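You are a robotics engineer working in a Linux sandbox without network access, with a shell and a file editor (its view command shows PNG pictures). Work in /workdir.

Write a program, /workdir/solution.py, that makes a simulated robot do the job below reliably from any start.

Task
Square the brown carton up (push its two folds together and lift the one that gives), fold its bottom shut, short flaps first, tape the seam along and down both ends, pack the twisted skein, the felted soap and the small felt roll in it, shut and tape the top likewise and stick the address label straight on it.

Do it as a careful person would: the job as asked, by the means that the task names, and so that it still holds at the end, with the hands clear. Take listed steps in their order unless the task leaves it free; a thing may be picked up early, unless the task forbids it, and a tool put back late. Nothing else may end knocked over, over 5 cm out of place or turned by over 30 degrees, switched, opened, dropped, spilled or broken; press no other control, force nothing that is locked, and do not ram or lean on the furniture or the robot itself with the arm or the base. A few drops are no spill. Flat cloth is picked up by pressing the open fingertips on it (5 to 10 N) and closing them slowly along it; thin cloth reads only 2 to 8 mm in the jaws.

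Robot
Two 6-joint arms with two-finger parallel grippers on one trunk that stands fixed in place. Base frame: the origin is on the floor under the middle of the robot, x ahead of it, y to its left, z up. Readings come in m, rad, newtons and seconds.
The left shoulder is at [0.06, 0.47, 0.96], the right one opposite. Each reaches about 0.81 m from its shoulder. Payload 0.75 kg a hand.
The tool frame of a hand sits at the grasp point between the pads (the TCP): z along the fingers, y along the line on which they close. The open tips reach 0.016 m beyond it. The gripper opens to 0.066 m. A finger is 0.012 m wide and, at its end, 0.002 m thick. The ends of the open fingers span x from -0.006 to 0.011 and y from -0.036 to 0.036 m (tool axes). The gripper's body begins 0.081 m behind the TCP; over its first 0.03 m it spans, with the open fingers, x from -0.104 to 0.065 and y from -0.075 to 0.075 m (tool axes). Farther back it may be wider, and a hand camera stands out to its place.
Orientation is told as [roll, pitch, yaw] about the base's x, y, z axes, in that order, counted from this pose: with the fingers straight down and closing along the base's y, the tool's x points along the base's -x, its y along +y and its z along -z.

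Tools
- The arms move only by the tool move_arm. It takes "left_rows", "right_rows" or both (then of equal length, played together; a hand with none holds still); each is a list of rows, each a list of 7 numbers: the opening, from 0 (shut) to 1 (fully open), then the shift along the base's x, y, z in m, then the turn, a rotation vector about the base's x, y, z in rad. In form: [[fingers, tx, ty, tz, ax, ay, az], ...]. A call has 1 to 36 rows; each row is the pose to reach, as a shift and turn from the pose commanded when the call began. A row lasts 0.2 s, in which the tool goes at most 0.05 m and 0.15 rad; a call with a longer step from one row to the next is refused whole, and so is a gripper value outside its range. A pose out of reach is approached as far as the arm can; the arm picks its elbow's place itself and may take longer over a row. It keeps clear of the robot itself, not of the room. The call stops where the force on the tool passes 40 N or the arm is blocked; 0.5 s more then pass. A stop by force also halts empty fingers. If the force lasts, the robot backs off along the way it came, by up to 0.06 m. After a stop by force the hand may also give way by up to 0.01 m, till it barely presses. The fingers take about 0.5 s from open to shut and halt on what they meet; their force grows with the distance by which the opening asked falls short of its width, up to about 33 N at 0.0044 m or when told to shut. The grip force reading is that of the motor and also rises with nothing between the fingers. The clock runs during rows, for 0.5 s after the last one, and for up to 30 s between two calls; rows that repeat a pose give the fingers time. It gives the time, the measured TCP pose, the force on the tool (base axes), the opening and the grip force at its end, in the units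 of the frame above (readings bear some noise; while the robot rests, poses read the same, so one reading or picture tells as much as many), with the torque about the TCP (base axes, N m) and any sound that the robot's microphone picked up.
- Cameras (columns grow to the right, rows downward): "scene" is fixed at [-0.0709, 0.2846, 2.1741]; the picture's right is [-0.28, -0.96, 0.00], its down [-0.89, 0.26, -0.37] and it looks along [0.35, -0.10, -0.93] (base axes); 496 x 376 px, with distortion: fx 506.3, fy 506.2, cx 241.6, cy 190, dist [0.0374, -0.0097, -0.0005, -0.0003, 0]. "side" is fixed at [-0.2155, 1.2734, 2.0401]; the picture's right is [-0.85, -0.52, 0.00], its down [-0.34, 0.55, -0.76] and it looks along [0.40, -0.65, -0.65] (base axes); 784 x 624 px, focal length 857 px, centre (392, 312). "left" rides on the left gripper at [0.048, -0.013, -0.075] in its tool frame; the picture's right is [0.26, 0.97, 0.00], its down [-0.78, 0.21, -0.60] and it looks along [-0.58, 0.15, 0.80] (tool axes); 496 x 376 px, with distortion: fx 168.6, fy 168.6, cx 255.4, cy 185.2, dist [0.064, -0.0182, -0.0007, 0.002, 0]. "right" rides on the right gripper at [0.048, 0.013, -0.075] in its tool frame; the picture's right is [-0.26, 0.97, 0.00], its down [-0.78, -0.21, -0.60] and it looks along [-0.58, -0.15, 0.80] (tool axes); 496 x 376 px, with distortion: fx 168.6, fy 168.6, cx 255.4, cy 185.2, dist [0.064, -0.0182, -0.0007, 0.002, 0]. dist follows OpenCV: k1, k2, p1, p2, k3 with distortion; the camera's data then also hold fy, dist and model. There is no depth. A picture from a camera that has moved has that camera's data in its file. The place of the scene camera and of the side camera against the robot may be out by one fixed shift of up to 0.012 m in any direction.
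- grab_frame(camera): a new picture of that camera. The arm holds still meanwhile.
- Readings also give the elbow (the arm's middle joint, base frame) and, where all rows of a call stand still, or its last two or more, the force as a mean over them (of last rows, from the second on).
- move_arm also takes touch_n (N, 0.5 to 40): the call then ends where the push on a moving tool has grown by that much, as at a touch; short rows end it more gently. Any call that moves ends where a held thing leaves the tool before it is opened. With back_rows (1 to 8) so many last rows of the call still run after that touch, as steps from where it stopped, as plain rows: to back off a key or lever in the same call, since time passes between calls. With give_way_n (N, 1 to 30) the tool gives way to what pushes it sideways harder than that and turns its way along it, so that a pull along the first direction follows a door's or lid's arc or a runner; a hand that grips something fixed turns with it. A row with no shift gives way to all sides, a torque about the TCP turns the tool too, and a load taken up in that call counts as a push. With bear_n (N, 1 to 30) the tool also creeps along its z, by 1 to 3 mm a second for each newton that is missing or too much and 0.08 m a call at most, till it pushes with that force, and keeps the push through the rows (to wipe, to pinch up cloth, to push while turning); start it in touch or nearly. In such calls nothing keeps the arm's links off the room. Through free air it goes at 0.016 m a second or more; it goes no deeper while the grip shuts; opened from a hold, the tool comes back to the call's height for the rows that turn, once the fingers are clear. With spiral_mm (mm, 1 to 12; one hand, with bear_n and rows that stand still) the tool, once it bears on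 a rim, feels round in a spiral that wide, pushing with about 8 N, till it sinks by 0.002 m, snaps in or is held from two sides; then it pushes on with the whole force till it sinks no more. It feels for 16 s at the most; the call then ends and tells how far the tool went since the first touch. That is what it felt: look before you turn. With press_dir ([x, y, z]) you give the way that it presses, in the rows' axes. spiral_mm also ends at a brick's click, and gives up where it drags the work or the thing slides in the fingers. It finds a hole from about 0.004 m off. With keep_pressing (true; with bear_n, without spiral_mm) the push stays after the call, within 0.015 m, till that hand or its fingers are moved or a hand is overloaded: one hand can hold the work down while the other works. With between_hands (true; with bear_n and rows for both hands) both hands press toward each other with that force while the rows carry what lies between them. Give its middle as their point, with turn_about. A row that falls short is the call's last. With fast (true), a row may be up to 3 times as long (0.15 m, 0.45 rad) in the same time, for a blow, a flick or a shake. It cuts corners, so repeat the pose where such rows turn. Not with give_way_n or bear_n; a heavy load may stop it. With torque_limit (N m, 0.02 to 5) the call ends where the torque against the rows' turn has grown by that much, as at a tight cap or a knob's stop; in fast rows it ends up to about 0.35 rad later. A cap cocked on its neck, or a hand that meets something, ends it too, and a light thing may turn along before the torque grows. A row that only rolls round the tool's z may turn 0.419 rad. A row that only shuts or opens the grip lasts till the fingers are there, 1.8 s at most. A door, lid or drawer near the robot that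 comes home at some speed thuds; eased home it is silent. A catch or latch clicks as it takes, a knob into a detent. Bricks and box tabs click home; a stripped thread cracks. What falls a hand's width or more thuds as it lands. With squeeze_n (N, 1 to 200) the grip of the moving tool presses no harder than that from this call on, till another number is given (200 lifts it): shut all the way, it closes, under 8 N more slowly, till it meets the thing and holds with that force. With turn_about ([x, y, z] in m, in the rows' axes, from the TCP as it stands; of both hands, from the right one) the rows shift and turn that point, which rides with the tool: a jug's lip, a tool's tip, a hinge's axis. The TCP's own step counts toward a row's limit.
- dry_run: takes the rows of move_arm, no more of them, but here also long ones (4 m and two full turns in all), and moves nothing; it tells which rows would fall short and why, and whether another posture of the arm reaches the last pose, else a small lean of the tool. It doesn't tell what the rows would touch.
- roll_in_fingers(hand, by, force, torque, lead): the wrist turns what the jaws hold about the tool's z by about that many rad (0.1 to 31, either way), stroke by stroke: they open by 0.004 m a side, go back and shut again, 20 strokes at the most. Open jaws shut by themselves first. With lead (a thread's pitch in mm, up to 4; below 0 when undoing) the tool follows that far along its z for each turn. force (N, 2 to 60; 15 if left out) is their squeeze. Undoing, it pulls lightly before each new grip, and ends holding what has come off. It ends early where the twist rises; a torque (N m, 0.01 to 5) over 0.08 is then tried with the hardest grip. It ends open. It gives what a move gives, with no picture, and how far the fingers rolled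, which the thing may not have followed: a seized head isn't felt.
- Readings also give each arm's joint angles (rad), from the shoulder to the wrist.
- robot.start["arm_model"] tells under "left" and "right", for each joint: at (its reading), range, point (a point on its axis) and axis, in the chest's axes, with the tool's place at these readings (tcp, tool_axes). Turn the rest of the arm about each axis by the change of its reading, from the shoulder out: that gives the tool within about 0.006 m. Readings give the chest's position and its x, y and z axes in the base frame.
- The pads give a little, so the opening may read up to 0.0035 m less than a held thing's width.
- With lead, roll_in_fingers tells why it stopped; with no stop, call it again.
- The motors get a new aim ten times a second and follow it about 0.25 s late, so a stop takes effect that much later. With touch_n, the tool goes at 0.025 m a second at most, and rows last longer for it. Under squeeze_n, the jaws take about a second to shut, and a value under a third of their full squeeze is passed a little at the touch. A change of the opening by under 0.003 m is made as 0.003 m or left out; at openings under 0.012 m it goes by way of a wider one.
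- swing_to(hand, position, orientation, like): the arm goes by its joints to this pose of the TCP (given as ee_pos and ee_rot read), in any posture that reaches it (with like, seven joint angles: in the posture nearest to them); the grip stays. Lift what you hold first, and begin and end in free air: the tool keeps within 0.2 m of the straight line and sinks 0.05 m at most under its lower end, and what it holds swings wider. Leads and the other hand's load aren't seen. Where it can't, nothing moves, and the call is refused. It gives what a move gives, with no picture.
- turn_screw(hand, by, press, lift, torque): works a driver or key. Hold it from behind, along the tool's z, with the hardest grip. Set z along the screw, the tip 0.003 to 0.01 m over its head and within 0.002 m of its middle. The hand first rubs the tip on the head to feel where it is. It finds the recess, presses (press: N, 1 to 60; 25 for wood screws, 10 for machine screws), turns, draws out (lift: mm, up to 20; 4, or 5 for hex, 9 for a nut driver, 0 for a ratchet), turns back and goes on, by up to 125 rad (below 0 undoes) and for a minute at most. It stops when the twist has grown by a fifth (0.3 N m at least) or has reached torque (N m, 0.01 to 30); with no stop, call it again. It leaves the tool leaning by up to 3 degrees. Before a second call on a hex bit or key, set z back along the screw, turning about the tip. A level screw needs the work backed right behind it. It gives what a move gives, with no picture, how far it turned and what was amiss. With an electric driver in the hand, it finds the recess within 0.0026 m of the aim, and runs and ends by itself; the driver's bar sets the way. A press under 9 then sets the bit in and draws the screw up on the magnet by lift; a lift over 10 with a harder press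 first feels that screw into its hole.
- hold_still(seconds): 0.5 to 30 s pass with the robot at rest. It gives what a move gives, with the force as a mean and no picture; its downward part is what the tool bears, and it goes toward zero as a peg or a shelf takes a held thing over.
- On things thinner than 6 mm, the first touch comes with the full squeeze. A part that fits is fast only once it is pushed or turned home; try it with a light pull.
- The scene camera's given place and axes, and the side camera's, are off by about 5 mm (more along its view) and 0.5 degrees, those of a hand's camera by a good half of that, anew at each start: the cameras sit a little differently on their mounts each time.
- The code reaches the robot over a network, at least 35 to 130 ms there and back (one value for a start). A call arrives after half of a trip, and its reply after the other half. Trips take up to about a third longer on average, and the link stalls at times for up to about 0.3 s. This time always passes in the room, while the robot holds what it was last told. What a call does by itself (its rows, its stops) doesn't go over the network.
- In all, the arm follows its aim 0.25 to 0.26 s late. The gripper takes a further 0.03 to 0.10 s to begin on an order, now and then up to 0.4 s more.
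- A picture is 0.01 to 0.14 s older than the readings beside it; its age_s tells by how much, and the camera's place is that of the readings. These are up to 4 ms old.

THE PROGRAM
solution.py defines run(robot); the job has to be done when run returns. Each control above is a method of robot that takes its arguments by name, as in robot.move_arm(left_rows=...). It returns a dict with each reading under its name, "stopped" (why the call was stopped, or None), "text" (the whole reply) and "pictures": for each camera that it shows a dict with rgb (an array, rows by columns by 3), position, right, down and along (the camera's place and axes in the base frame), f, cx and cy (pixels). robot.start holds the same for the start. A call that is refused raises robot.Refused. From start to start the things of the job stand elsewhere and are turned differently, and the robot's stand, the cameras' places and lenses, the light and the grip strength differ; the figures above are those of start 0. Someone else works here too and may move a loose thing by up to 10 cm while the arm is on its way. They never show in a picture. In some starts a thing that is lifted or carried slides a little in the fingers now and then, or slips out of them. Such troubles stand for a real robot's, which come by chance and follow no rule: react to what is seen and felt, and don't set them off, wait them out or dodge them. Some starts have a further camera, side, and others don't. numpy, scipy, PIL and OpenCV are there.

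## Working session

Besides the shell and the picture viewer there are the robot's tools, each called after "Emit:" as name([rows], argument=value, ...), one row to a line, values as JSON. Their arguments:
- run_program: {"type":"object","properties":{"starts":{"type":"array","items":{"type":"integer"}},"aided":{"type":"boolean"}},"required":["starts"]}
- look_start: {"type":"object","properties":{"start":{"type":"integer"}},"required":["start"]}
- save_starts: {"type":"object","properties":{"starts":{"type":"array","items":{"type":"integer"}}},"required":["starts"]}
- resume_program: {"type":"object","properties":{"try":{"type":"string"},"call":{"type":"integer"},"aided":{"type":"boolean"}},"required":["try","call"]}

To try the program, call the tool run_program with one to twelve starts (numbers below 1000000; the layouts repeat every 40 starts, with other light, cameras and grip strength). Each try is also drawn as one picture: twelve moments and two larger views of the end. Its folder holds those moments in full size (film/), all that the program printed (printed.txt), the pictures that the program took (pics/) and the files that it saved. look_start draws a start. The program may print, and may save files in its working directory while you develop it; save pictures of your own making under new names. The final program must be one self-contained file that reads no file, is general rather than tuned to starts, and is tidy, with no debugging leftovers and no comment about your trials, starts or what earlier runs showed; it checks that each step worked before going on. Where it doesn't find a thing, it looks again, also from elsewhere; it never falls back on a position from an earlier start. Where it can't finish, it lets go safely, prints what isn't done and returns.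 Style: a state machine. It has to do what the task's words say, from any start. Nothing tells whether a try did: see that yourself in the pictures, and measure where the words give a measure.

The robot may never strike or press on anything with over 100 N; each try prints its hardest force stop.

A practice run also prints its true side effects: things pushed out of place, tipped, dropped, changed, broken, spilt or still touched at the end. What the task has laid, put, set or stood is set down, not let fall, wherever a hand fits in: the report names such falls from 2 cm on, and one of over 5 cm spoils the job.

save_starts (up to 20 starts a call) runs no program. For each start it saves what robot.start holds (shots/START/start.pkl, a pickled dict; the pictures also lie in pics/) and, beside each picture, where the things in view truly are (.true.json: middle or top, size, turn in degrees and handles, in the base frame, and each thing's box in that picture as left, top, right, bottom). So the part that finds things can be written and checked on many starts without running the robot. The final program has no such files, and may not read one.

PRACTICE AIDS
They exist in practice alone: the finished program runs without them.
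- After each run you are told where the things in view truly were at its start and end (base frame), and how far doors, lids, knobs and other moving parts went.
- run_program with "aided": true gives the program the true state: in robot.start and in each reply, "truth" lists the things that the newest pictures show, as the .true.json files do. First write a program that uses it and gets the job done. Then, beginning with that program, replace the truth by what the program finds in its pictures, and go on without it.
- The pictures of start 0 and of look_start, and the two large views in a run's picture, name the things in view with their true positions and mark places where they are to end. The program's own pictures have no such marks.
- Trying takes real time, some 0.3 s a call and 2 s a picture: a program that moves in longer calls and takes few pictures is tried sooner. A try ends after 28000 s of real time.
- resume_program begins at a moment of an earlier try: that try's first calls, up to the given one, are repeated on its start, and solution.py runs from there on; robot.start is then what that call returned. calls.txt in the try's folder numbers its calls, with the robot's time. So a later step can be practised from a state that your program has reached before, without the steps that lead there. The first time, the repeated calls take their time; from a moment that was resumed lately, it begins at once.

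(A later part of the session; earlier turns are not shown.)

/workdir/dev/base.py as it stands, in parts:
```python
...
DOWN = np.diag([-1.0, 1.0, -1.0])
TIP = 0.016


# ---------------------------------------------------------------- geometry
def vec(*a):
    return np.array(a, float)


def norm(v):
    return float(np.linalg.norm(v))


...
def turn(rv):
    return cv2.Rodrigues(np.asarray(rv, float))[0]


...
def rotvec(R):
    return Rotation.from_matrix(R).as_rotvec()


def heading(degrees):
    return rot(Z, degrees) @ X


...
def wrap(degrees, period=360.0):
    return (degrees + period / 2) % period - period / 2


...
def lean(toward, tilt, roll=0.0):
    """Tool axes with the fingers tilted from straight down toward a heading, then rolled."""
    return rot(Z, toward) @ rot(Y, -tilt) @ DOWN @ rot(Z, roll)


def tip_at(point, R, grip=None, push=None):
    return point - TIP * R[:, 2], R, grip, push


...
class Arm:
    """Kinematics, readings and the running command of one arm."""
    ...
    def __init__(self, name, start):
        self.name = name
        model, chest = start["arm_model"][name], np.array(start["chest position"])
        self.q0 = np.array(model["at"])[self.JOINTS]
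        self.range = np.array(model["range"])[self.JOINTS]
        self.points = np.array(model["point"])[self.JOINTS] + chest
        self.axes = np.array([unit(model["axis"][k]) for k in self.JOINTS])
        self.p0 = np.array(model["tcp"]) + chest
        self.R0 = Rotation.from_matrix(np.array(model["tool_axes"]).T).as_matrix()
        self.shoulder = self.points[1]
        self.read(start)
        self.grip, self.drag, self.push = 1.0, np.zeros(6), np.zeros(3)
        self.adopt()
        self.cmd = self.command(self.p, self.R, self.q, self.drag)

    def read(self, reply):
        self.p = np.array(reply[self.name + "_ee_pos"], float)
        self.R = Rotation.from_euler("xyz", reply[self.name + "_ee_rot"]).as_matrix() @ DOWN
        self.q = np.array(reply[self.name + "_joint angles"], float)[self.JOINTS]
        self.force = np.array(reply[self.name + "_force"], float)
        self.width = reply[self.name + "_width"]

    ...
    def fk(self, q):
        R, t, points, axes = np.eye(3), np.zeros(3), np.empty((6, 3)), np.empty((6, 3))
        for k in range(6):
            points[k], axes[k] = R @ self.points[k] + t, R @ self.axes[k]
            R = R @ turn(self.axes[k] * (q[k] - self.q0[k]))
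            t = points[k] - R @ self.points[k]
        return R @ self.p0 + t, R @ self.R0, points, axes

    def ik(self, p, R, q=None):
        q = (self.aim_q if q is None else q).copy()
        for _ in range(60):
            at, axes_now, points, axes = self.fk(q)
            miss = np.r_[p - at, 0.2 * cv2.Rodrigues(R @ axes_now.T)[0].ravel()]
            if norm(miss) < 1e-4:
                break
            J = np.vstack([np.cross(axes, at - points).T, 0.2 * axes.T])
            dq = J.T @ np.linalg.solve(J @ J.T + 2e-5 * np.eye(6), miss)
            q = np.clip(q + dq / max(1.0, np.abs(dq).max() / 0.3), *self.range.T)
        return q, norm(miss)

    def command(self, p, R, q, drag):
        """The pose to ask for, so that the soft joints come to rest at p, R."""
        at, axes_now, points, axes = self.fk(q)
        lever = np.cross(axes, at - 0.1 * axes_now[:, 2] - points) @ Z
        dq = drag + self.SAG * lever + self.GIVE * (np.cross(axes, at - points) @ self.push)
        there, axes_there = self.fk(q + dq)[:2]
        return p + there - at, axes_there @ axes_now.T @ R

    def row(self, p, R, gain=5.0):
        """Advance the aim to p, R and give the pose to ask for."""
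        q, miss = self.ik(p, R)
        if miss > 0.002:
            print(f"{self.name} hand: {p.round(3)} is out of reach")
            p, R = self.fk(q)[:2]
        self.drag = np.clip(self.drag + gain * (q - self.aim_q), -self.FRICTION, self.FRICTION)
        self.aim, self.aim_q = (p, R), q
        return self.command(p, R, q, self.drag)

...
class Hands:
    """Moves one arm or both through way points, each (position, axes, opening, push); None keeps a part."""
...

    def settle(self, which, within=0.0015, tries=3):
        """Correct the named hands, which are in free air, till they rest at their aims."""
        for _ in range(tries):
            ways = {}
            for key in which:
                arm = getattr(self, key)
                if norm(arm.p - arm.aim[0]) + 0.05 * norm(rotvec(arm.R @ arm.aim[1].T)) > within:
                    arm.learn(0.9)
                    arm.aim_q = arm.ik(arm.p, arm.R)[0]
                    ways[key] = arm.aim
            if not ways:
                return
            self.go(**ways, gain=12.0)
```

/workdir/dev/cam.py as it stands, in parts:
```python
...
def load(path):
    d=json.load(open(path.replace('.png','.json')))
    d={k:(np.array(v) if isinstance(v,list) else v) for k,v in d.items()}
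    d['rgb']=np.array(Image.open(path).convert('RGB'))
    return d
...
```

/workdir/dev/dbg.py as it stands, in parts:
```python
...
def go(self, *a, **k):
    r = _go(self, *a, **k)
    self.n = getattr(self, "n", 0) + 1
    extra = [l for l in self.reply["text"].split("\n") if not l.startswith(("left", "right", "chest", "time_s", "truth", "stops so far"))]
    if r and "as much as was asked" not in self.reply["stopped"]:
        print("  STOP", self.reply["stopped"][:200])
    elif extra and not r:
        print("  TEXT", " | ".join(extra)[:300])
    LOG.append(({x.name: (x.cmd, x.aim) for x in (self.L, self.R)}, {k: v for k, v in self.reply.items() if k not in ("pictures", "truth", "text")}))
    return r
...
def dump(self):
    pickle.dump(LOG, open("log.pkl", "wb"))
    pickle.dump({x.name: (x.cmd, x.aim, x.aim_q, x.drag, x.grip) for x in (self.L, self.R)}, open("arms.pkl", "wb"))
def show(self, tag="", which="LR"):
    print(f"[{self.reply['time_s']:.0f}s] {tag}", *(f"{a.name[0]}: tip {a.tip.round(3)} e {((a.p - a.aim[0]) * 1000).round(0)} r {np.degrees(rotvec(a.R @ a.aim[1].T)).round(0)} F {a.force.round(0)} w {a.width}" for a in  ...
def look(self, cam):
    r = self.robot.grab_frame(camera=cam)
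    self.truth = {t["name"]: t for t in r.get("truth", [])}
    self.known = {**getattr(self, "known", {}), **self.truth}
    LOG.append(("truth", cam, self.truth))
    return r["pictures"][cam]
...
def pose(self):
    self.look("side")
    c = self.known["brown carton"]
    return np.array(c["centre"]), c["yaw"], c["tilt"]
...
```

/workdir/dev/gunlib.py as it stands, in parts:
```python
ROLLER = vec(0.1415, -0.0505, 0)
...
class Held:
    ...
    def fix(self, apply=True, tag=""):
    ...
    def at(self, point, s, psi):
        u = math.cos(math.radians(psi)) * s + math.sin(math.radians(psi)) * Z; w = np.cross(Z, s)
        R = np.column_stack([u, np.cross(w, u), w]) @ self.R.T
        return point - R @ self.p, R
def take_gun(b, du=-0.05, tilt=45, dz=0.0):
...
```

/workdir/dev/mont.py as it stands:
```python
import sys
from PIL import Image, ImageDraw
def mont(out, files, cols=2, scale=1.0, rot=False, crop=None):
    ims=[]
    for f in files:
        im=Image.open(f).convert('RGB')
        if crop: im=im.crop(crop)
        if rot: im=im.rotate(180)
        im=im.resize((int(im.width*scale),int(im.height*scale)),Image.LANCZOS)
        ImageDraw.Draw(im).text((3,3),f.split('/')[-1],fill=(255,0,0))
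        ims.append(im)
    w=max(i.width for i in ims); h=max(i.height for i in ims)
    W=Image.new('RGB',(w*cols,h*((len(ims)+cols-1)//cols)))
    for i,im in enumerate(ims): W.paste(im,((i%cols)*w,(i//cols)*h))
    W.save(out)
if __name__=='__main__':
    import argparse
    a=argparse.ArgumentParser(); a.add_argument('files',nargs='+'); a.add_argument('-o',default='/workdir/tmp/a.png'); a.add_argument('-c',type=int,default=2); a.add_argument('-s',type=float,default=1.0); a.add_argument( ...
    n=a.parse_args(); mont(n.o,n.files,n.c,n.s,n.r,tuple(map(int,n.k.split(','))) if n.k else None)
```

```bash
cd /workdir/dev; python3 - <<'EOF'
s=open('base.py').read()
i=s.index("    def ik(self"); j=s.index("    def command(")
s=s[:i]+'''    def postures(self, p, R):
        """Both sets of joint angles that give this pose, and by how much the wrist falls short of it."""
        reach = p - self.hand * R[:, 2] - self.shoulder
        upper, fore, span = norm(self.upper), self.fore, norm(reach)
        short = max(0.0, span - 0.993 * (upper + fore))
        span -= short
        bend = math.acos(np.clip((span ** 2 - upper ** 2 - fore ** 2) / (2 * upper * fore), -1, 1))
        slope = math.acos(reach[2] / norm(reach)) - math.atan2(fore * math.sin(bend), upper + fore * math.cos(bend))
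        waist, crank = math.atan2(reach[1], reach[0]), math.atan2(self.upper[0], self.upper[2])
        M = turn(-Y * (slope + bend)) @ turn(-Z * waist) @ R
        roll, pitch, spin = math.atan2(M[1, 2], M[0, 2]), math.acos(np.clip(M[2, 2], -1, 1)), math.atan2(M[2, 1], -M[2, 0])
        both = [vec(waist, slope - crank, bend + crank, roll + k * math.pi, pitch * (1 - 2 * k), spin + k * math.pi) for k in (0, 1)]
        return [wrap(q * self.signs, 2 * math.pi) for q in both], short

    def ik(self, p, R, near=None):
        """The posture nearest to a given one, and how far it is out of reach or out of the joints' range."""
        near = self.aim_q if near is None else near
        both, short = self.postures(p, R)
        q = near + min((wrap(q - near, 2 * math.pi) for q in both), key=norm)
        inside = np.clip(q, *self.range.T)
        return inside, short + 0.2 * norm(q - inside)

'''+s[j:]
s=s.replace('''        self.shoulder = self.points[1]
''','''        tcp, _, points, axes = self.fk(np.zeros(6))
        self.shoulder, self.upper = points[1], points[2] - points[1]
        self.fore, self.hand = norm(points[4] - points[2]), norm(tcp - points[4])
        self.signs = np.sign(axes.sum(axis=1))
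''')
s=s.replace('''            print(f"{self.name} hand: {p.round(3)} is out of reach")
''','''            self.missed = max(self.missed, miss)
''')
s=s.replace("self.grip, self.drag, self.push = 1.0, np.zeros(6), np.zeros(3)","self.grip, self.drag, self.push, self.missed = 1.0, np.zeros(6), np.zeros(3), 0.0")
s=s.replace('''    def settle(self''','''    def travel(self, L=None, R=None, **options):
        """Go by the joints to poses in free air, in the posture that leaves the wrist most room."""
        ways = {}
        for key, goal in (("L", L), ("R", R)):
            if goal is not None:
                arm = getattr(self, key)
                q = min(arm.postures(*goal[:2])[0], key=arm.cost)
                ways[key] = arm, q, goal[2:]
        n = max(math.ceil(np.abs((q - arm.aim_q) * PACE).max()) for arm, q, _ in ways.values())
        return self.go(**{key: [(*arm.fk(arm.aim_q + (q - arm.aim_q) * k / n)[:2], *rest) for k in range(1, n + 1)]
                          for key, (arm, q, rest) in ways.items()}, step=0.045, swing=0.14, free="".join(ways), **options)

    def settle(self''')
s=s.replace('''    def command(self''','''    def cost(self, q):
        beyond = np.maximum(0.0, np.maximum(self.range[:, 0] + 0.5 - q, q - self.range[:, 1] + 0.5))
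        return norm(q - self.aim_q) + 10 * beyond[3:].sum() + 2 * (q[4] < 0)

    def command(self''')
s=s.replace("TIP = 0.016\n","TIP = 0.016\nPACE = np.array([16, 16, 14, 9, 10, 9])\n")
open('base.py','w').write(s)
s=open('dbg.py').read()
s=s.replace('''    self.n = getattr''','''    for x in (self.L, self.R):
        if x.missed:
            print(f"  REACH {x.name} short by {x.missed:.3f} going to {x.aim[0].round(3)} q {x.aim_q.round(2)}"); x.missed = 0.0
    self.n = getattr''')
open('dbg.py','w').write(s)
EOF
python3 - <<'EOF'
import pickle
exec(open('/workdir/dev/base.py').read()); exec(open('/workdir/dev/gunlib.py').read())
np.set_printoptions(precision=2, suppress=True, linewidth=200)
st = pickle.load(open('/workdir/shots/2/start.pkl','rb'))
rng=np.random.default_rng(0)
for n in ('left','right'):
    a=Arm(n,st); m=0
    for i in range(200):
        q=rng.uniform(-1,1,6)+[0,0,1.6,0,0,0]; p,R=a.fk(q)[:2]
        if (p-0.2*R[:,2]-a.shoulder)@heading(math.degrees(q[0]*a.signs[0]))<0.1: continue
        q2,miss=a.ik(p,R,q+0.1); p2,R2=a.fk(q2)[:2]; m=max(m,norm(p2-p),0.1*norm(rotvec(R2@R.T)))
    print(m)
class H: pass
h=Held.__new__(Held); R=lean(0,45); h.R=R.T; h.p=R.T@(ROLLER-vec(-0.05,-0.018,0))
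for az in (-30,0,30):
  for pt in ((0.55,0.0,0.80),(0.45,0,0.85),(0.35,0,0.8),(0.5,0.1,0.85)):
    print(az,pt,*[f"{psi}: {a.postures(*h.at(vec(*pt),-heading(az),psi))[0][0]} {a.postures(*h.at(vec(*pt),-heading(az),psi))[1]:.2f}" for psi in (-90,-120,-150)])
EOF
```

```text
0.00020361018724078306
0.00026444585429859896
-30 (0.55, 0.0, 0.8) -90: [0.64 0.8  0.75 0.37 0.89 2.6 ] 0.00 -120: [ 0.95  0.61  1.19 -0.58  0.54 -3.09] 0.00 -150: [ 1.21  0.77  1.28 -1.52  0.8  -2.42] 0.00
-30 (0.45, 0, 0.85) -90: [0.76 0.44 1.21 0.3  0.75 2.72] 0.00 -120: [ 1.12  0.39  1.39 -0.72  0.66 -2.87] 0.00 -150: [ 1.4   0.61  1.41 -1.42  0.98 -2.45] 0.00
-30 (0.35, 0, 0.8) -90: [0.93 0.25 1.67 0.19 0.44 2.88] 0.00 -120: [ 1.34  0.33  1.65 -1.02  0.69 -2.4 ] 0.00 -150: [ 1.6   0.67  1.48 -1.41  1.13 -2.27] 0.00
-30 (0.5, 0.1, 0.85) -90: [0.83 0.89 0.43 0.18 1.05 2.89] 0.03 -120: [ 1.12  0.93  0.43 -0.5   1.    3.09] 0.00 -150: [ 1.35  1.12  0.43 -1.14  1.06 -2.99] 0.00
0 (0.55, 0.0, 0.8) -90: [0.56 0.98 0.43 0.67 1.3  2.09] 0.04 -120: [0.75 0.5  1.38 0.65 0.47 1.63] 0.00 -150: [ 0.99  0.44  1.91 -2.85  0.43 -1.4 ] 0.00
0 (0.45, 0, 0.85) -90: [0.66 0.69 0.79 0.64 1.2  2.14] 0.00 -120: [0.92 0.23 1.63 0.38 0.41 1.98] 0.00 -150: [ 1.23  0.21  2.07 -2.3   0.47 -1.83] 0.00
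0 (0.35, 0, 0.8) -90: [0.8  0.4  1.44 0.74 0.83 1.98] 0.00 -120: [ 1.14  0.13  1.94 -0.16  0.16  2.63] 0.00 -150: [ 1.52  0.29  2.18 -2.13  0.74 -1.78] 0.00
0 (0.5, 0.1, 0.85) -90: [0.74 0.92 0.43 0.58 1.25 2.28] 0.07 -120: [0.96 0.63 0.99 0.2  0.63 2.2 ] 0.00 -150: [ 1.2   0.51  1.57 -1.95  0.34 -2.22] 0.00
30 (0.55, 0.0, 0.8) -90: [0.55 1.01 0.43 0.79 1.64 1.68] 0.11 -120: [0.56 0.64 1.13 0.92 1.05 1.04] 0.00 -150: [ 0.58  0.43  1.94  1.88  0.79 -0.39] 0.00
30 (0.45, 0, 0.85) -90: [0.64 0.91 0.43 0.78 1.65 1.82] 0.05 -120: [0.69 0.31 1.5  0.93 0.93 1.08] 0.00 -150: [ 0.75  0.11  2.22  2.03  0.66 -0.42] 0.00
30 (0.35, 0, 0.8) -90: [0.75 0.67 0.98 0.78 1.35 1.67] 0.00 -120: [0.86 0.15 1.92 1.12 0.66 0.9 ] 0.00 -150: [ 1.04  0.11  2.49  2.64  0.71 -0.92] 0.00
30 (0.5, 0.1, 0.85) -90: [0.71 0.95 0.43 0.77 1.57 1.83] 0.14 -120: [0.77 0.73 0.81 0.76 1.05 1.4 ] 0.00 -150: [ 0.85  0.39  1.79  1.91  0.53 -0.2 ] 0.00
```

```bash
cd /workdir/dev; cat > e9.py <<'EOF'
def run(robot):
    b = Hands(robot)
    c, yaw, _ = b.pose(); e = heading(yaw); n = np.cross(Z, e)
    h = take_gun(b)
    s = -n; a = c + 0.19 * e + 0.05 * n; a[2] = 0.7525 + 0.012
    b.go(L=tip_at(c + 0.04 * e + 0.05 * n + 0.06 * Z, lean(yaw + 10, 25), 1.0), free="L")
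    b.go(L=tip_at(c + 0.04 * e + 0.05 * n + 0.008 * Z, lean(yaw + 10, 25), 1.0, -6 * Z), step=0.01); b.show("L", "L")
    psi = -105
    b.travel(R=h.at(a + 0.10 * Z, s, psi)); h.fix(tag="above"); b.joints()
    b.go(R=h.at(a + 0.03 * Z, s, psi), free="R"); h.fix(tag="near")
    for k, f in enumerate((3, 8, 16)):
        b.go(R=(*h.at(a + 0.04 * k * s, s, psi), None, -f * Z), step=0.005); h.fix(False, f)
        b.go(R=h.at(a + 0.04 * (k + 1) * s, s, psi), step=0.005); h.fix(False, "drawn"); b.look("left")
    b.go(R=(*h.at(a + 0.05 * Z + 0.13 * s, s, psi), None, 3 * Z), step=0.005); h.fix(False, "up"); b.look("left")
    b.dump()
EOF
cat base.py dbg.py gunlib.py e9.py > ../solution.py
```

```text
(no output)
```

Emit:
run_program(starts=[2], aided=true)

```text
start 2: the program ran to its end; ended at 36 s after 32 calls; force stops 0; side effects: order left top is still touched; order gun is still touched; picture: runs/027_start2/film.png
truly, at the start (base frame, m): brown carton middle [0.379, 0.138, 0.742], turned -82.0 degrees; twisted skein middle [0.294, 0.369, 0.758], turned -112.0 degrees; brown carton inside top [0.335, 0.132, 0.813], turned -82.0 degrees; felted soap middle [0.41, 0.369, 0.756], turned 144.0 degrees; small felt roll middle [0.496, 0.365, 0.759], turned -94.0 degrees; address label middle [0.541, -0.487, 0.815], turned -92.0 degrees; brown carton back bottom flap middle [0.312, -0.013, 0.751], turned to 0.0 degrees (shut 90.0, open 0.0); brown carton back wall middle [0.398, -0.001, 0.751], turned to 178.0 degrees (shut 90.0, open 0.0); leaflet middle [0.634, 0.27, 0.887], turned -90.0 degrees; brown carton left wall middle [0.374, 0.172, 0.748], turned to 2.0 degrees (shut 90.0, open 0.0); brown carton left top flap middle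 [0.456, 0.184, 0.748], turned to 0.0 degrees (shut 90.0, open 0.0); brown carton front bottom flap middle [0.293, 0.126, 0.742], turned to 0.0 degrees (shut 90.0, open 0.0); brown carton left bottom flap middle [0.292, 0.161, 0.748], turned to 0.0 degrees (shut 90.0, open 0.0); brown carton back top flap middle [0.483, 0.011, 0.751], turned to 0.0 degrees (shut 90.0, open 0.0); brown carton front top flap middle [0.464, 0.149, 0.742], turned to 0.0 degrees (shut 90.0, open 0.0); teal tape gun middle [0.481, -0.309, 0.769], turned -6.0 degrees
truly, at the end (base frame, m): twisted skein middle [0.294, 0.369, 0.758], turned -112.0 degrees; brown carton inside top [0.34, 0.129, 0.814], turned -83.0 degrees; felted soap middle [0.41, 0.369, 0.756], turned 144.0 degrees; small felt roll middle [0.496, 0.365, 0.759], turned -94.0 degrees; address label middle [0.541, -0.487, 0.815], turned -92.0 degrees; brown carton front top flap middle [0.47, 0.145, 0.742], turned to -0.0 degrees (shut 90.0, open 0.0); brown carton left top flap middle [0.461, 0.179, 0.748], turned to 0.5 degrees (shut 90.0, open 0.0); teal tape gun middle [0.339, -0.06, 0.963], turned 6.0 degrees; brown carton left wall middle [0.38, 0.17, 0.748], turned to 2.0 degrees (shut 90.0, open 0.0); brown carton back top flap middle [0.486, 0.006, 0.751], turned to 0.0 degrees (shut 90.0, open 0.0); brown carton back wall middle [0.401, -0.004, 0.751], turned to 178.0 degrees (shut 90.0, open 0.0); brown carton front bottom flap middle [0.298, 0.124, 0.742], turned to 0.0 degrees (shut 90.0, open 0.0); brown carton left bottom flap middle [0.298, 0.16, 0.748], turned to 0.0 degrees (shut 90.0, open 0.0); brown carton back bottom flap middle [0.315, -0.015, 0.75], turned to 0.5 degrees (shut 90.0, open 0.0);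 leaflet middle [0.634, 0.27, 0.887], turned -90.0 degrees
truly, parts that move: brown carton back bottom flap turns from 90 (shut) to 0 (open) degrees: 0 at the start, 0 to 0.5 on the way, 0.5 at the end; brown carton back wall turns from 90 (shut) to 0 (open) degrees: 178 at the start, 178 to 178 on the way, 178 at the end; brown carton left wall turns from 90 (shut) to 0 (open) degrees: 2 at the start, 2 to 2 on the way, 2 at the end; brown carton left top flap turns from 90 (shut) to 0 (open) degrees: 0 at the start, 0 to 0.5 on the way, 0.5 at the end; brown carton front bottom flap turns from 90 (shut) to 0 (open) degrees: 0 at the start, 0 to 0 on the way, 0 at the end; brown carton left bottom flap turns from 90 (shut) to 0 (open) degrees: 0 at the start, 0 to 0 on the way, 0 at the end; brown carton back top flap turns from 90 (shut) to 0 (open) degrees: 0 at the start, 0 to 0 on the way, 0 at the end; brown carton front top flap turns from 90 (shut) to 0 (open) degrees: 0 at the start, 0 to 0 on the way, -0 at the end
   G [0.481, -0.309, 0.769] -6.0 0 [0.74, 0.798] [[0.386, -0.316, 0.769]] | in hand [-194. -290.  251.] [ -99. -296.  252.] ['teal tape gun']
   lifted roller [ 0.622 -0.337  0.889] off(uvw) [ 6. 32.  7.] rot [ 0. -1.  6.] yaw 2.0 tilt 1 z [0.857, 0.92] F [ 0. -0. -9.] w 0.022 []
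[15s] L l: tip [0.435 0.104 0.755] e [ 1. -1.  5.] r [-0. -1. -0.] F [-7.  8. 21.] w 0.0655
   above roller [ 0.433 -0.042  0.855] off(uvw) [  4. -22.  -6.] rot [ 0. -0. -2.] yaw 1.0 tilt 88 z [0.839, 1.169] F [-8. -7. -6.] w 0.0219 []
   q [ 0.68  0.66  1.69  0.54  0.47 -1.03] [0.66 0.36 1.3  0.71 1.05 1.81]
   near roller [ 0.452 -0.044  0.795] off(uvw) [ 1. -1.  2.] rot [ 0. -0.  0.] yaw 4.0 tilt 89 z [0.78, 1.11] F [ 0.  0. -0.] w 0.0219 []
   3 roller [ 0.456 -0.041  0.764] off(uvw) [0. 0. 1.] rot [ 0. -0.  0.] yaw 7.0 tilt 89 z [0.749, 1.079] F [-5. -2.  7.] w 0.0219 []
   drawn roller [ 0.422 -0.048  0.764] off(uvw) [-1. -1. -2.] rot [-0.  0.  0.] yaw 6.0 tilt 89 z [0.749, 1.08] F [8. 5. 4.] w 0.0219 []
   8 roller [ 0.422 -0.049  0.765] off(uvw) [-2. -1. -1.] rot [ 0. -0. -0.] yaw 6.0 tilt 89 z [0.749, 1.08] F [4. 3. 6.] w 0.0219 []
   drawn roller [ 0.385 -0.057  0.765] off(uvw) [-1.  1.  0.] rot [-0.  0.  1.] yaw 6.0 tilt 89 z [0.749, 1.08] F [6. 4. 7.] w 0.0219 []
   16 roller [ 0.384 -0.058  0.765] off(uvw) [-2.  0.  1.] rot [ 0. -0.  0.] yaw 7.0 tilt 89 z [0.749, 1.08] F [ 2.  2. 12.] w 0.0219 []
   drawn roller [ 0.349 -0.063  0.765] off(uvw) [-2.  2. -1.] rot [-0.  0.  1.] yaw 7.0 tilt 88 z [0.749, 1.081] F [ 4.  3. 13.] w 0.022 []
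   up roller [ 0.328 -0.062  0.812] off(uvw) [-2.  4. -1.] rot [-0.  0.  1.] yaw 6.0 tilt 89 z [0.797, 1.128] F [ 3.  2. -7.] w 0.0219 []
```

```bash
cd /workdir; d=runs/027_start2/pics; f=$(ls $d/*_left.png | tail -n +2); python3 dev/mont.py -r -s 1.2 -c 2 $f
```

```text
(no output)
```

View /workdir/tmp/a.png

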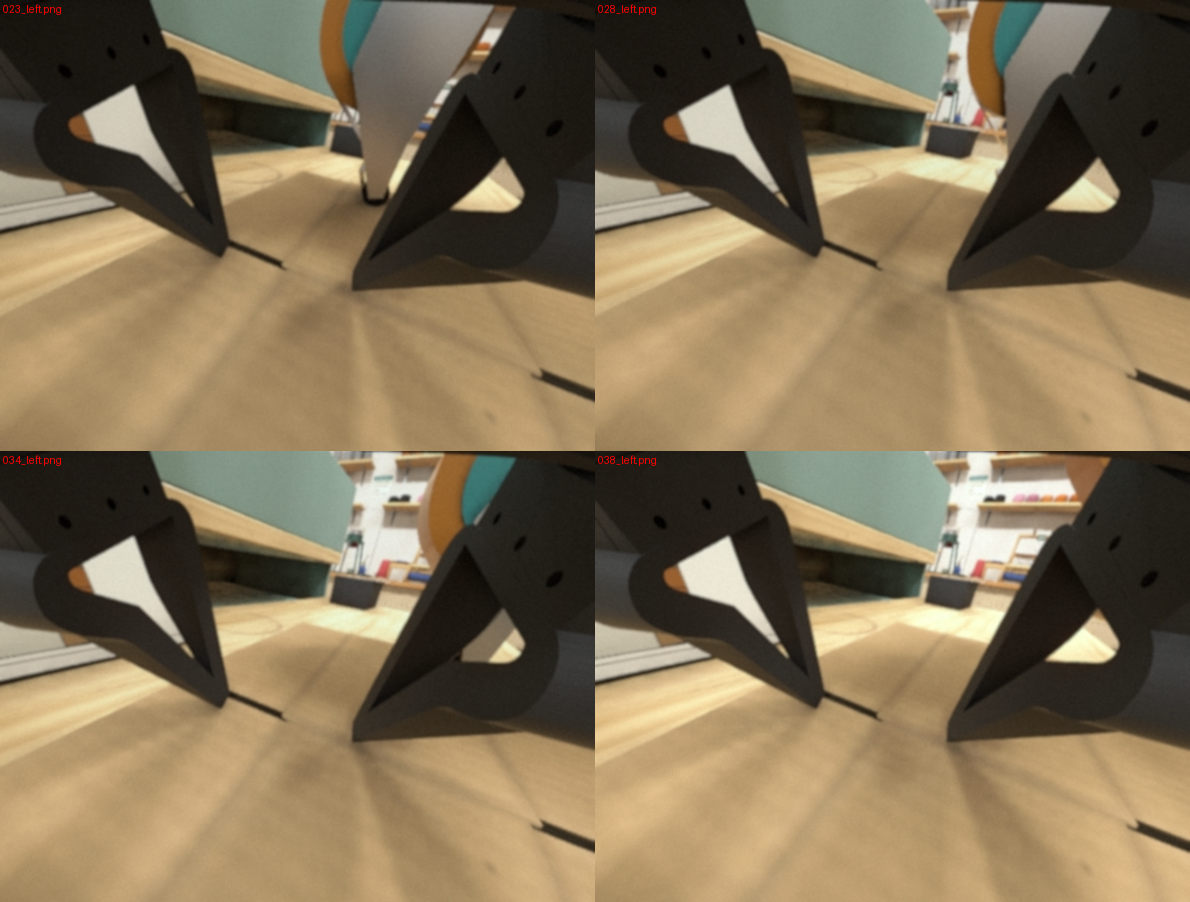

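```bash
cd /workdir/dev; ls; cat base.py
```

```text
base.py
cam.py
dbg.py
e1.py
e2.py
e3.py
e4.py
e5.py
e6.py
e7.py
e8.py
e9.py
fitkp.py
fitkp2.py
gunlib.py
lay.py
mont.py
plog.py
import math
import re

import cv2
import numpy as np
from scipy import ndimage
from scipy.optimize import least_squares
from scipy.spatial.transform import Rotation

X, Y, Z = np.eye(3)
DOWN = np.diag([-1.0, 1.0, -1.0])
TIP = 0.016
PACE = np.array([16, 16, 14, 9, 10, 9])


# ---------------------------------------------------------------- geometry

def vec(*a):
    return np.array(a, float)


def norm(v):
    return float(np.linalg.norm(v))


def unit(v):
    return np.asarray(v, float) / norm(v)


def turn(rv):
    return cv2.Rodrigues(np.asarray(rv, float))[0]


def rot(axis, degrees):
    return turn(unit(axis) * math.radians(degrees))


def rotvec(R):
    return Rotation.from_matrix(R).as_rotvec()


def heading(degrees):
    return rot(Z, degrees) @ X


def azimuth(v):
    return math.degrees(math.atan2(v[1], v[0]))


def wrap(degrees, period=360.0):
    return (degrees + period / 2) % period - period / 2


def tool(z, x=None, y=None):
    """Tool axes with the fingers along z and x, or else y, as near as can be to the one given."""
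    z = unit(z)
    if x is None:
        x = np.cross(y, z)
    x = unit(x - z * np.dot(x, z))
    return np.column_stack([x, np.cross(z, x), z])


def lean(toward, tilt, roll=0.0):
    """Tool axes with the fingers tilted from straight down toward a heading, then rolled."""
    return rot(Z, toward) @ rot(Y, -tilt) @ DOWN @ rot(Z, roll)


def tip_at(point, R, grip=None, push=None):
    return point - TIP * R[:, 2], R, grip, push


# ---------------------------------------------------------------- arms

class Arm:
    """Kinematics, readings and the running command of one arm."""

    JOINTS = [0, 1, 3, 4, 5, 6]
    FRICTION = vec(0.0018, 0.0104, 0.0068, 0.0039, 0.0031, 0.0031)
    SAG = vec(0.0, 0.0375, 0.0174, 0.006, 0.051, 0.0)
    GIVE = 1 / vec(70, 250, 230, 80, 150, 80)

    def __init__(self, name, start):
        self.name = name
        model, chest = start["arm_model"][name], np.array(start["chest position"])
        self.q0 = np.array(model["at"])[self.JOINTS]
        self.range = np.array(model["range"])[self.JOINTS]
        self.points = np.array(model["point"])[self.JOINTS] + chest
        self.axes = np.array([unit(model["axis"][k]) for k in self.JOINTS])
        self.p0 = np.array(model["tcp"]) + chest
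        self.R0 = Rotation.from_matrix(np.array(model["tool_axes"]).T).as_matrix()
        tcp, _, points, axes = self.fk(np.zeros(6))
        self.shoulder, self.upper = points[1], points[2] - points[1]
        self.fore, self.hand = norm(points[4] - points[2]), norm(tcp - points[4])
        self.signs = np.sign(axes.sum(axis=1))
        self.read(start)
        self.grip, self.drag, self.push, self.missed = 1.0, np.zeros(6), np.zeros(3), 0.0
        self.adopt()
        self.cmd = self.command(self.p, self.R, self.q, self.drag)

    def read(self, reply):
        self.p = np.array(reply[self.name + "_ee_pos"], float)
        self.R = Rotation.from_euler("xyz", reply[self.name + "_ee_rot"]).as_matrix() @ DOWN
        self.q = np.array(reply[self.name + "_joint angles"], float)[self.JOINTS]
        self.force = np.array(reply[self.name + "_force"], float)
        self.width = reply[self.name + "_width"]

    def adopt(self):
        """Take the measured pose as the aim."""
        self.aim, self.aim_q = (self.p.copy(), self.R.copy()), self.q.copy()

    @property
    def tip(self):
        return self.p + TIP * self.R[:, 2]

    def fk(self, q):
        R, t, points, axes = np.eye(3), np.zeros(3), np.empty((6, 3)), np.empty((6, 3))
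        for k in range(6):
            points[k], axes[k] = R @ self.points[k] + t, R @ self.axes[k]
            R = R @ turn(self.axes[k] * (q[k] - self.q0[k]))
            t = points[k] - R @ self.points[k]
        return R @ self.p0 + t, R @ self.R0, points, axes

    def postures(self, p, R):
        """Both sets of joint angles that give this pose, and by how much the wrist falls short of it."""
        reach = p - self.hand * R[:, 2] - self.shoulder
        upper, fore, span = norm(self.upper), self.fore, norm(reach)
        short = max(0.0, span - 0.993 * (upper + fore))
        span -= short
        bend = math.acos(np.clip((span ** 2 - upper ** 2 - fore ** 2) / (2 * upper * fore), -1, 1))
        slope = math.acos(reach[2] / norm(reach)) - math.atan2(fore * math.sin(bend), upper + fore * math.cos(bend))
        waist, crank = math.atan2(reach[1], reach[0]), math.atan2(self.upper[0], self.upper[2])
        M = turn(-Y * (slope + bend)) @ turn(-Z * waist) @ R
        roll, pitch, spin = math.atan2(M[1, 2], M[0, 2]), math.acos(np.clip(M[2, 2], -1, 1)), math.atan2(M[2, 1], -M[2, 0])
        both = [vec(waist, slope - crank, bend + crank, roll + k * math.pi, pitch * (1 - 2 * k), spin + k * math.pi) for k in (0, 1)]
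        return [wrap(q * self.signs, 2 * math.pi) for q in both], short

    def ik(self, p, R, near=None):
        """The posture nearest to a given one, and how far it is out of reach or out of the joints' range."""
        near = self.aim_q if near is None else near
        both, short = self.postures(p, R)
        q = near + min((wrap(q - near, 2 * math.pi) for q in both), key=norm)
        inside = np.clip(q, *self.range.T)
        return inside, short + 0.2 * norm(q - inside)

    def cost(self, q):
        beyond = np.maximum(0.0, np.maximum(self.range[:, 0] + 0.5 - q, q - self.range[:, 1] + 0.5))
        return norm(q - self.aim_q) + 10 * beyond[3:].sum() + 2 * (q[4] < 0)

    def command(self, p, R, q, drag):
        """The pose to ask for, so that the soft joints come to rest at p, R."""
        at, axes_now, points, axes = self.fk(q)
        lever = np.cross(axes, at - 0.1 * axes_now[:, 2] - points) @ Z
        dq = drag + self.SAG * lever + self.GIVE * (np.cross(axes, at - points) @ self.push)
        there, axes_there = self.fk(q + dq)[:2]
        return p + there - at, axes_there @ axes_now.T @ R

    def row(self, p, R, gain=5.0):
        """Advance the aim to p, R and give the pose to ask for."""
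        q, miss = self.ik(p, R)
        if miss > 0.002:
            self.missed = max(self.missed, miss)
            p, R = self.fk(q)[:2]
        self.drag = np.clip(self.drag + gain * (q - self.aim_q), -self.FRICTION, self.FRICTION)
        self.aim, self.aim_q = (p, R), q
        return self.command(p, R, q, self.drag)

    def learn(self, gain):
        """In free air, what the tool misses its aim by is put down to the command."""
        (p, R), (cp, cR) = self.aim, self.cmd
        self.cmd = cp + gain * (self.p - p), turn(gain * rotvec(self.R @ R.T)) @ cR


class Hands:
    """Moves one arm or both through way points, each (position, axes, opening, push); None keeps a part."""

    def __init__(self, robot):
        self.robot = robot
        self.L, self.R = Arm("left", robot.start), Arm("right", robot.start)

    @staticmethod
    def ways(arms, step, swing):
        now = {arm: (*arm.aim, arm.grip, arm.push) for arm in arms}
        rows = {arm: [] for arm in arms}
        for i in range(max(map(len, arms.values()))):
            goal = {}
            for arm, way in arms.items():
                given = (*way[min(i, len(way) - 1)], None, None, None)
                goal[arm] = tuple(old if new is None else new for old, new in zip(now[arm], given))
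            turns = {arm: rotvec(goal[arm][1] @ now[arm][1].T) for arm in arms}
            n = max(max(norm(goal[arm][0] - now[arm][0]) / step, norm(turns[arm]) / swing,
                        norm(goal[arm][3] - now[arm][3]) / 2.5) for arm in arms)
            n = max(1, math.ceil(n - 1e-6))
            for arm in arms:
                (p, R, _, push), (target, _, grip, pushed) = now[arm], goal[arm]
                rows[arm] += [(p + (target - p) * k, turn(turns[arm] * k) @ R, grip, push + (pushed - push) * k)
                              for k in np.arange(1, n + 1) / n]
            now = goal
        return rows

    def go(self, L=None, R=None, step=0.03, swing=0.11, free="", gain=5.0, **options):
        """Returns True if the motion was stopped early. free names the hands that end in free air."""
        arms = {arm: [way] if isinstance(way, tuple) else list(way)
                for arm, way in ((self.L, L), (self.R, R)) if way is not None}
        rows = self.ways(arms, step, swing)
        for first in range(0, len(next(iter(rows.values()))), 36):
            asked, lists = {}, {}
            for arm in arms:
                asked[arm], lists[arm.name + "_rows"] = [arm.cmd], []
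                for p, axes, grip, arm.push in rows[arm][first:first + 36]:
                    (cp, cR), (lp, lR) = arm.row(p, axes, gain), asked[arm][-1]
                    shift, rv = cp - lp, rotvec(cR @ lR.T)
                    cp = lp + shift / max(1.0, norm(shift) / 0.049)
                    cR = turn(rv / max(1.0, norm(rv) / 0.147)) @ lR
                    asked[arm].append((cp, cR))
                    lists[arm.name + "_rows"].append([float(v) for v in (grip, *(cp - arm.cmd[0]), *rotvec(cR @ arm.cmd[1].T))])
                    arm.grip = grip
            reply = self.robot.move_arm(**lists, **options)
            self.L.read(reply)
            self.R.read(reply)
            self.reply = reply
            for arm in arms:
                arm.cmd = asked[arm][-1]
            if reply["stopped"]:
                self.after_stop(asked, reply["stopped"])
                return True
        for arm in arms:
            if arm.name[0].upper() in free:
                arm.learn(0.5)
        return False

    @staticmethod
    def after_stop(asked, why):
        """A stop leaves the command at the measured pose, or on the row's line as far along as the tool got."""
        found = re.search(r"row (\d+)", why)
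        for arm, poses in asked.items():
            k = min(int(found.group(1)), len(poses) - 1) if found else len(poses) - 1
            (p0, _), (p1, R1) = poses[k - 1], poses[k]
            along = unit(p1 - p0) if norm(p1 - p0) > 1e-5 else np.zeros(3)
            arm.cmd = p0 + along * np.clip(np.dot(arm.p - p0, along), 0.0, norm(p1 - p0)), R1
            if "measured one" in why:
                arm.cmd = arm.p.copy(), arm.R.copy()
            arm.push = np.zeros(3)
            arm.adopt()

    def travel(self, L=None, R=None, **options):
        """Go by the joints to poses in free air, in the posture that leaves the wrist most room."""
        ways = {}
        for key, goal in (("L", L), ("R", R)):
            if goal is not None:
                arm = getattr(self, key)
                q = min(arm.postures(*goal[:2])[0], key=arm.cost)
                ways[key] = arm, q, goal[2:]
        n = max(math.ceil(np.abs((q - arm.aim_q) * PACE).max()) for arm, q, _ in ways.values())
        return self.go(**{key: [(*arm.fk(arm.aim_q + (q - arm.aim_q) * k / n)[:2], *rest) for k in range(1, n + 1)]
                          for key, (arm, q, rest) in ways.items()}, step=0.045, swing=0.14, free="".join(ways), **options)

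    def settle(self, which, within=0.0015, tries=3):
        """Correct the named hands, which are in free air, till they rest at their aims."""
        for _ in range(tries):
            ways = {}
            for key in which:
                arm = getattr(self, key)
                if norm(arm.p - arm.aim[0]) + 0.05 * norm(rotvec(arm.R @ arm.aim[1].T)) > within:
                    arm.learn(0.9)
                    arm.aim_q = arm.ik(arm.p, arm.R)[0]
                    ways[key] = arm.aim
            if not ways:
                return
            self.go(**ways, gain=12.0)
```

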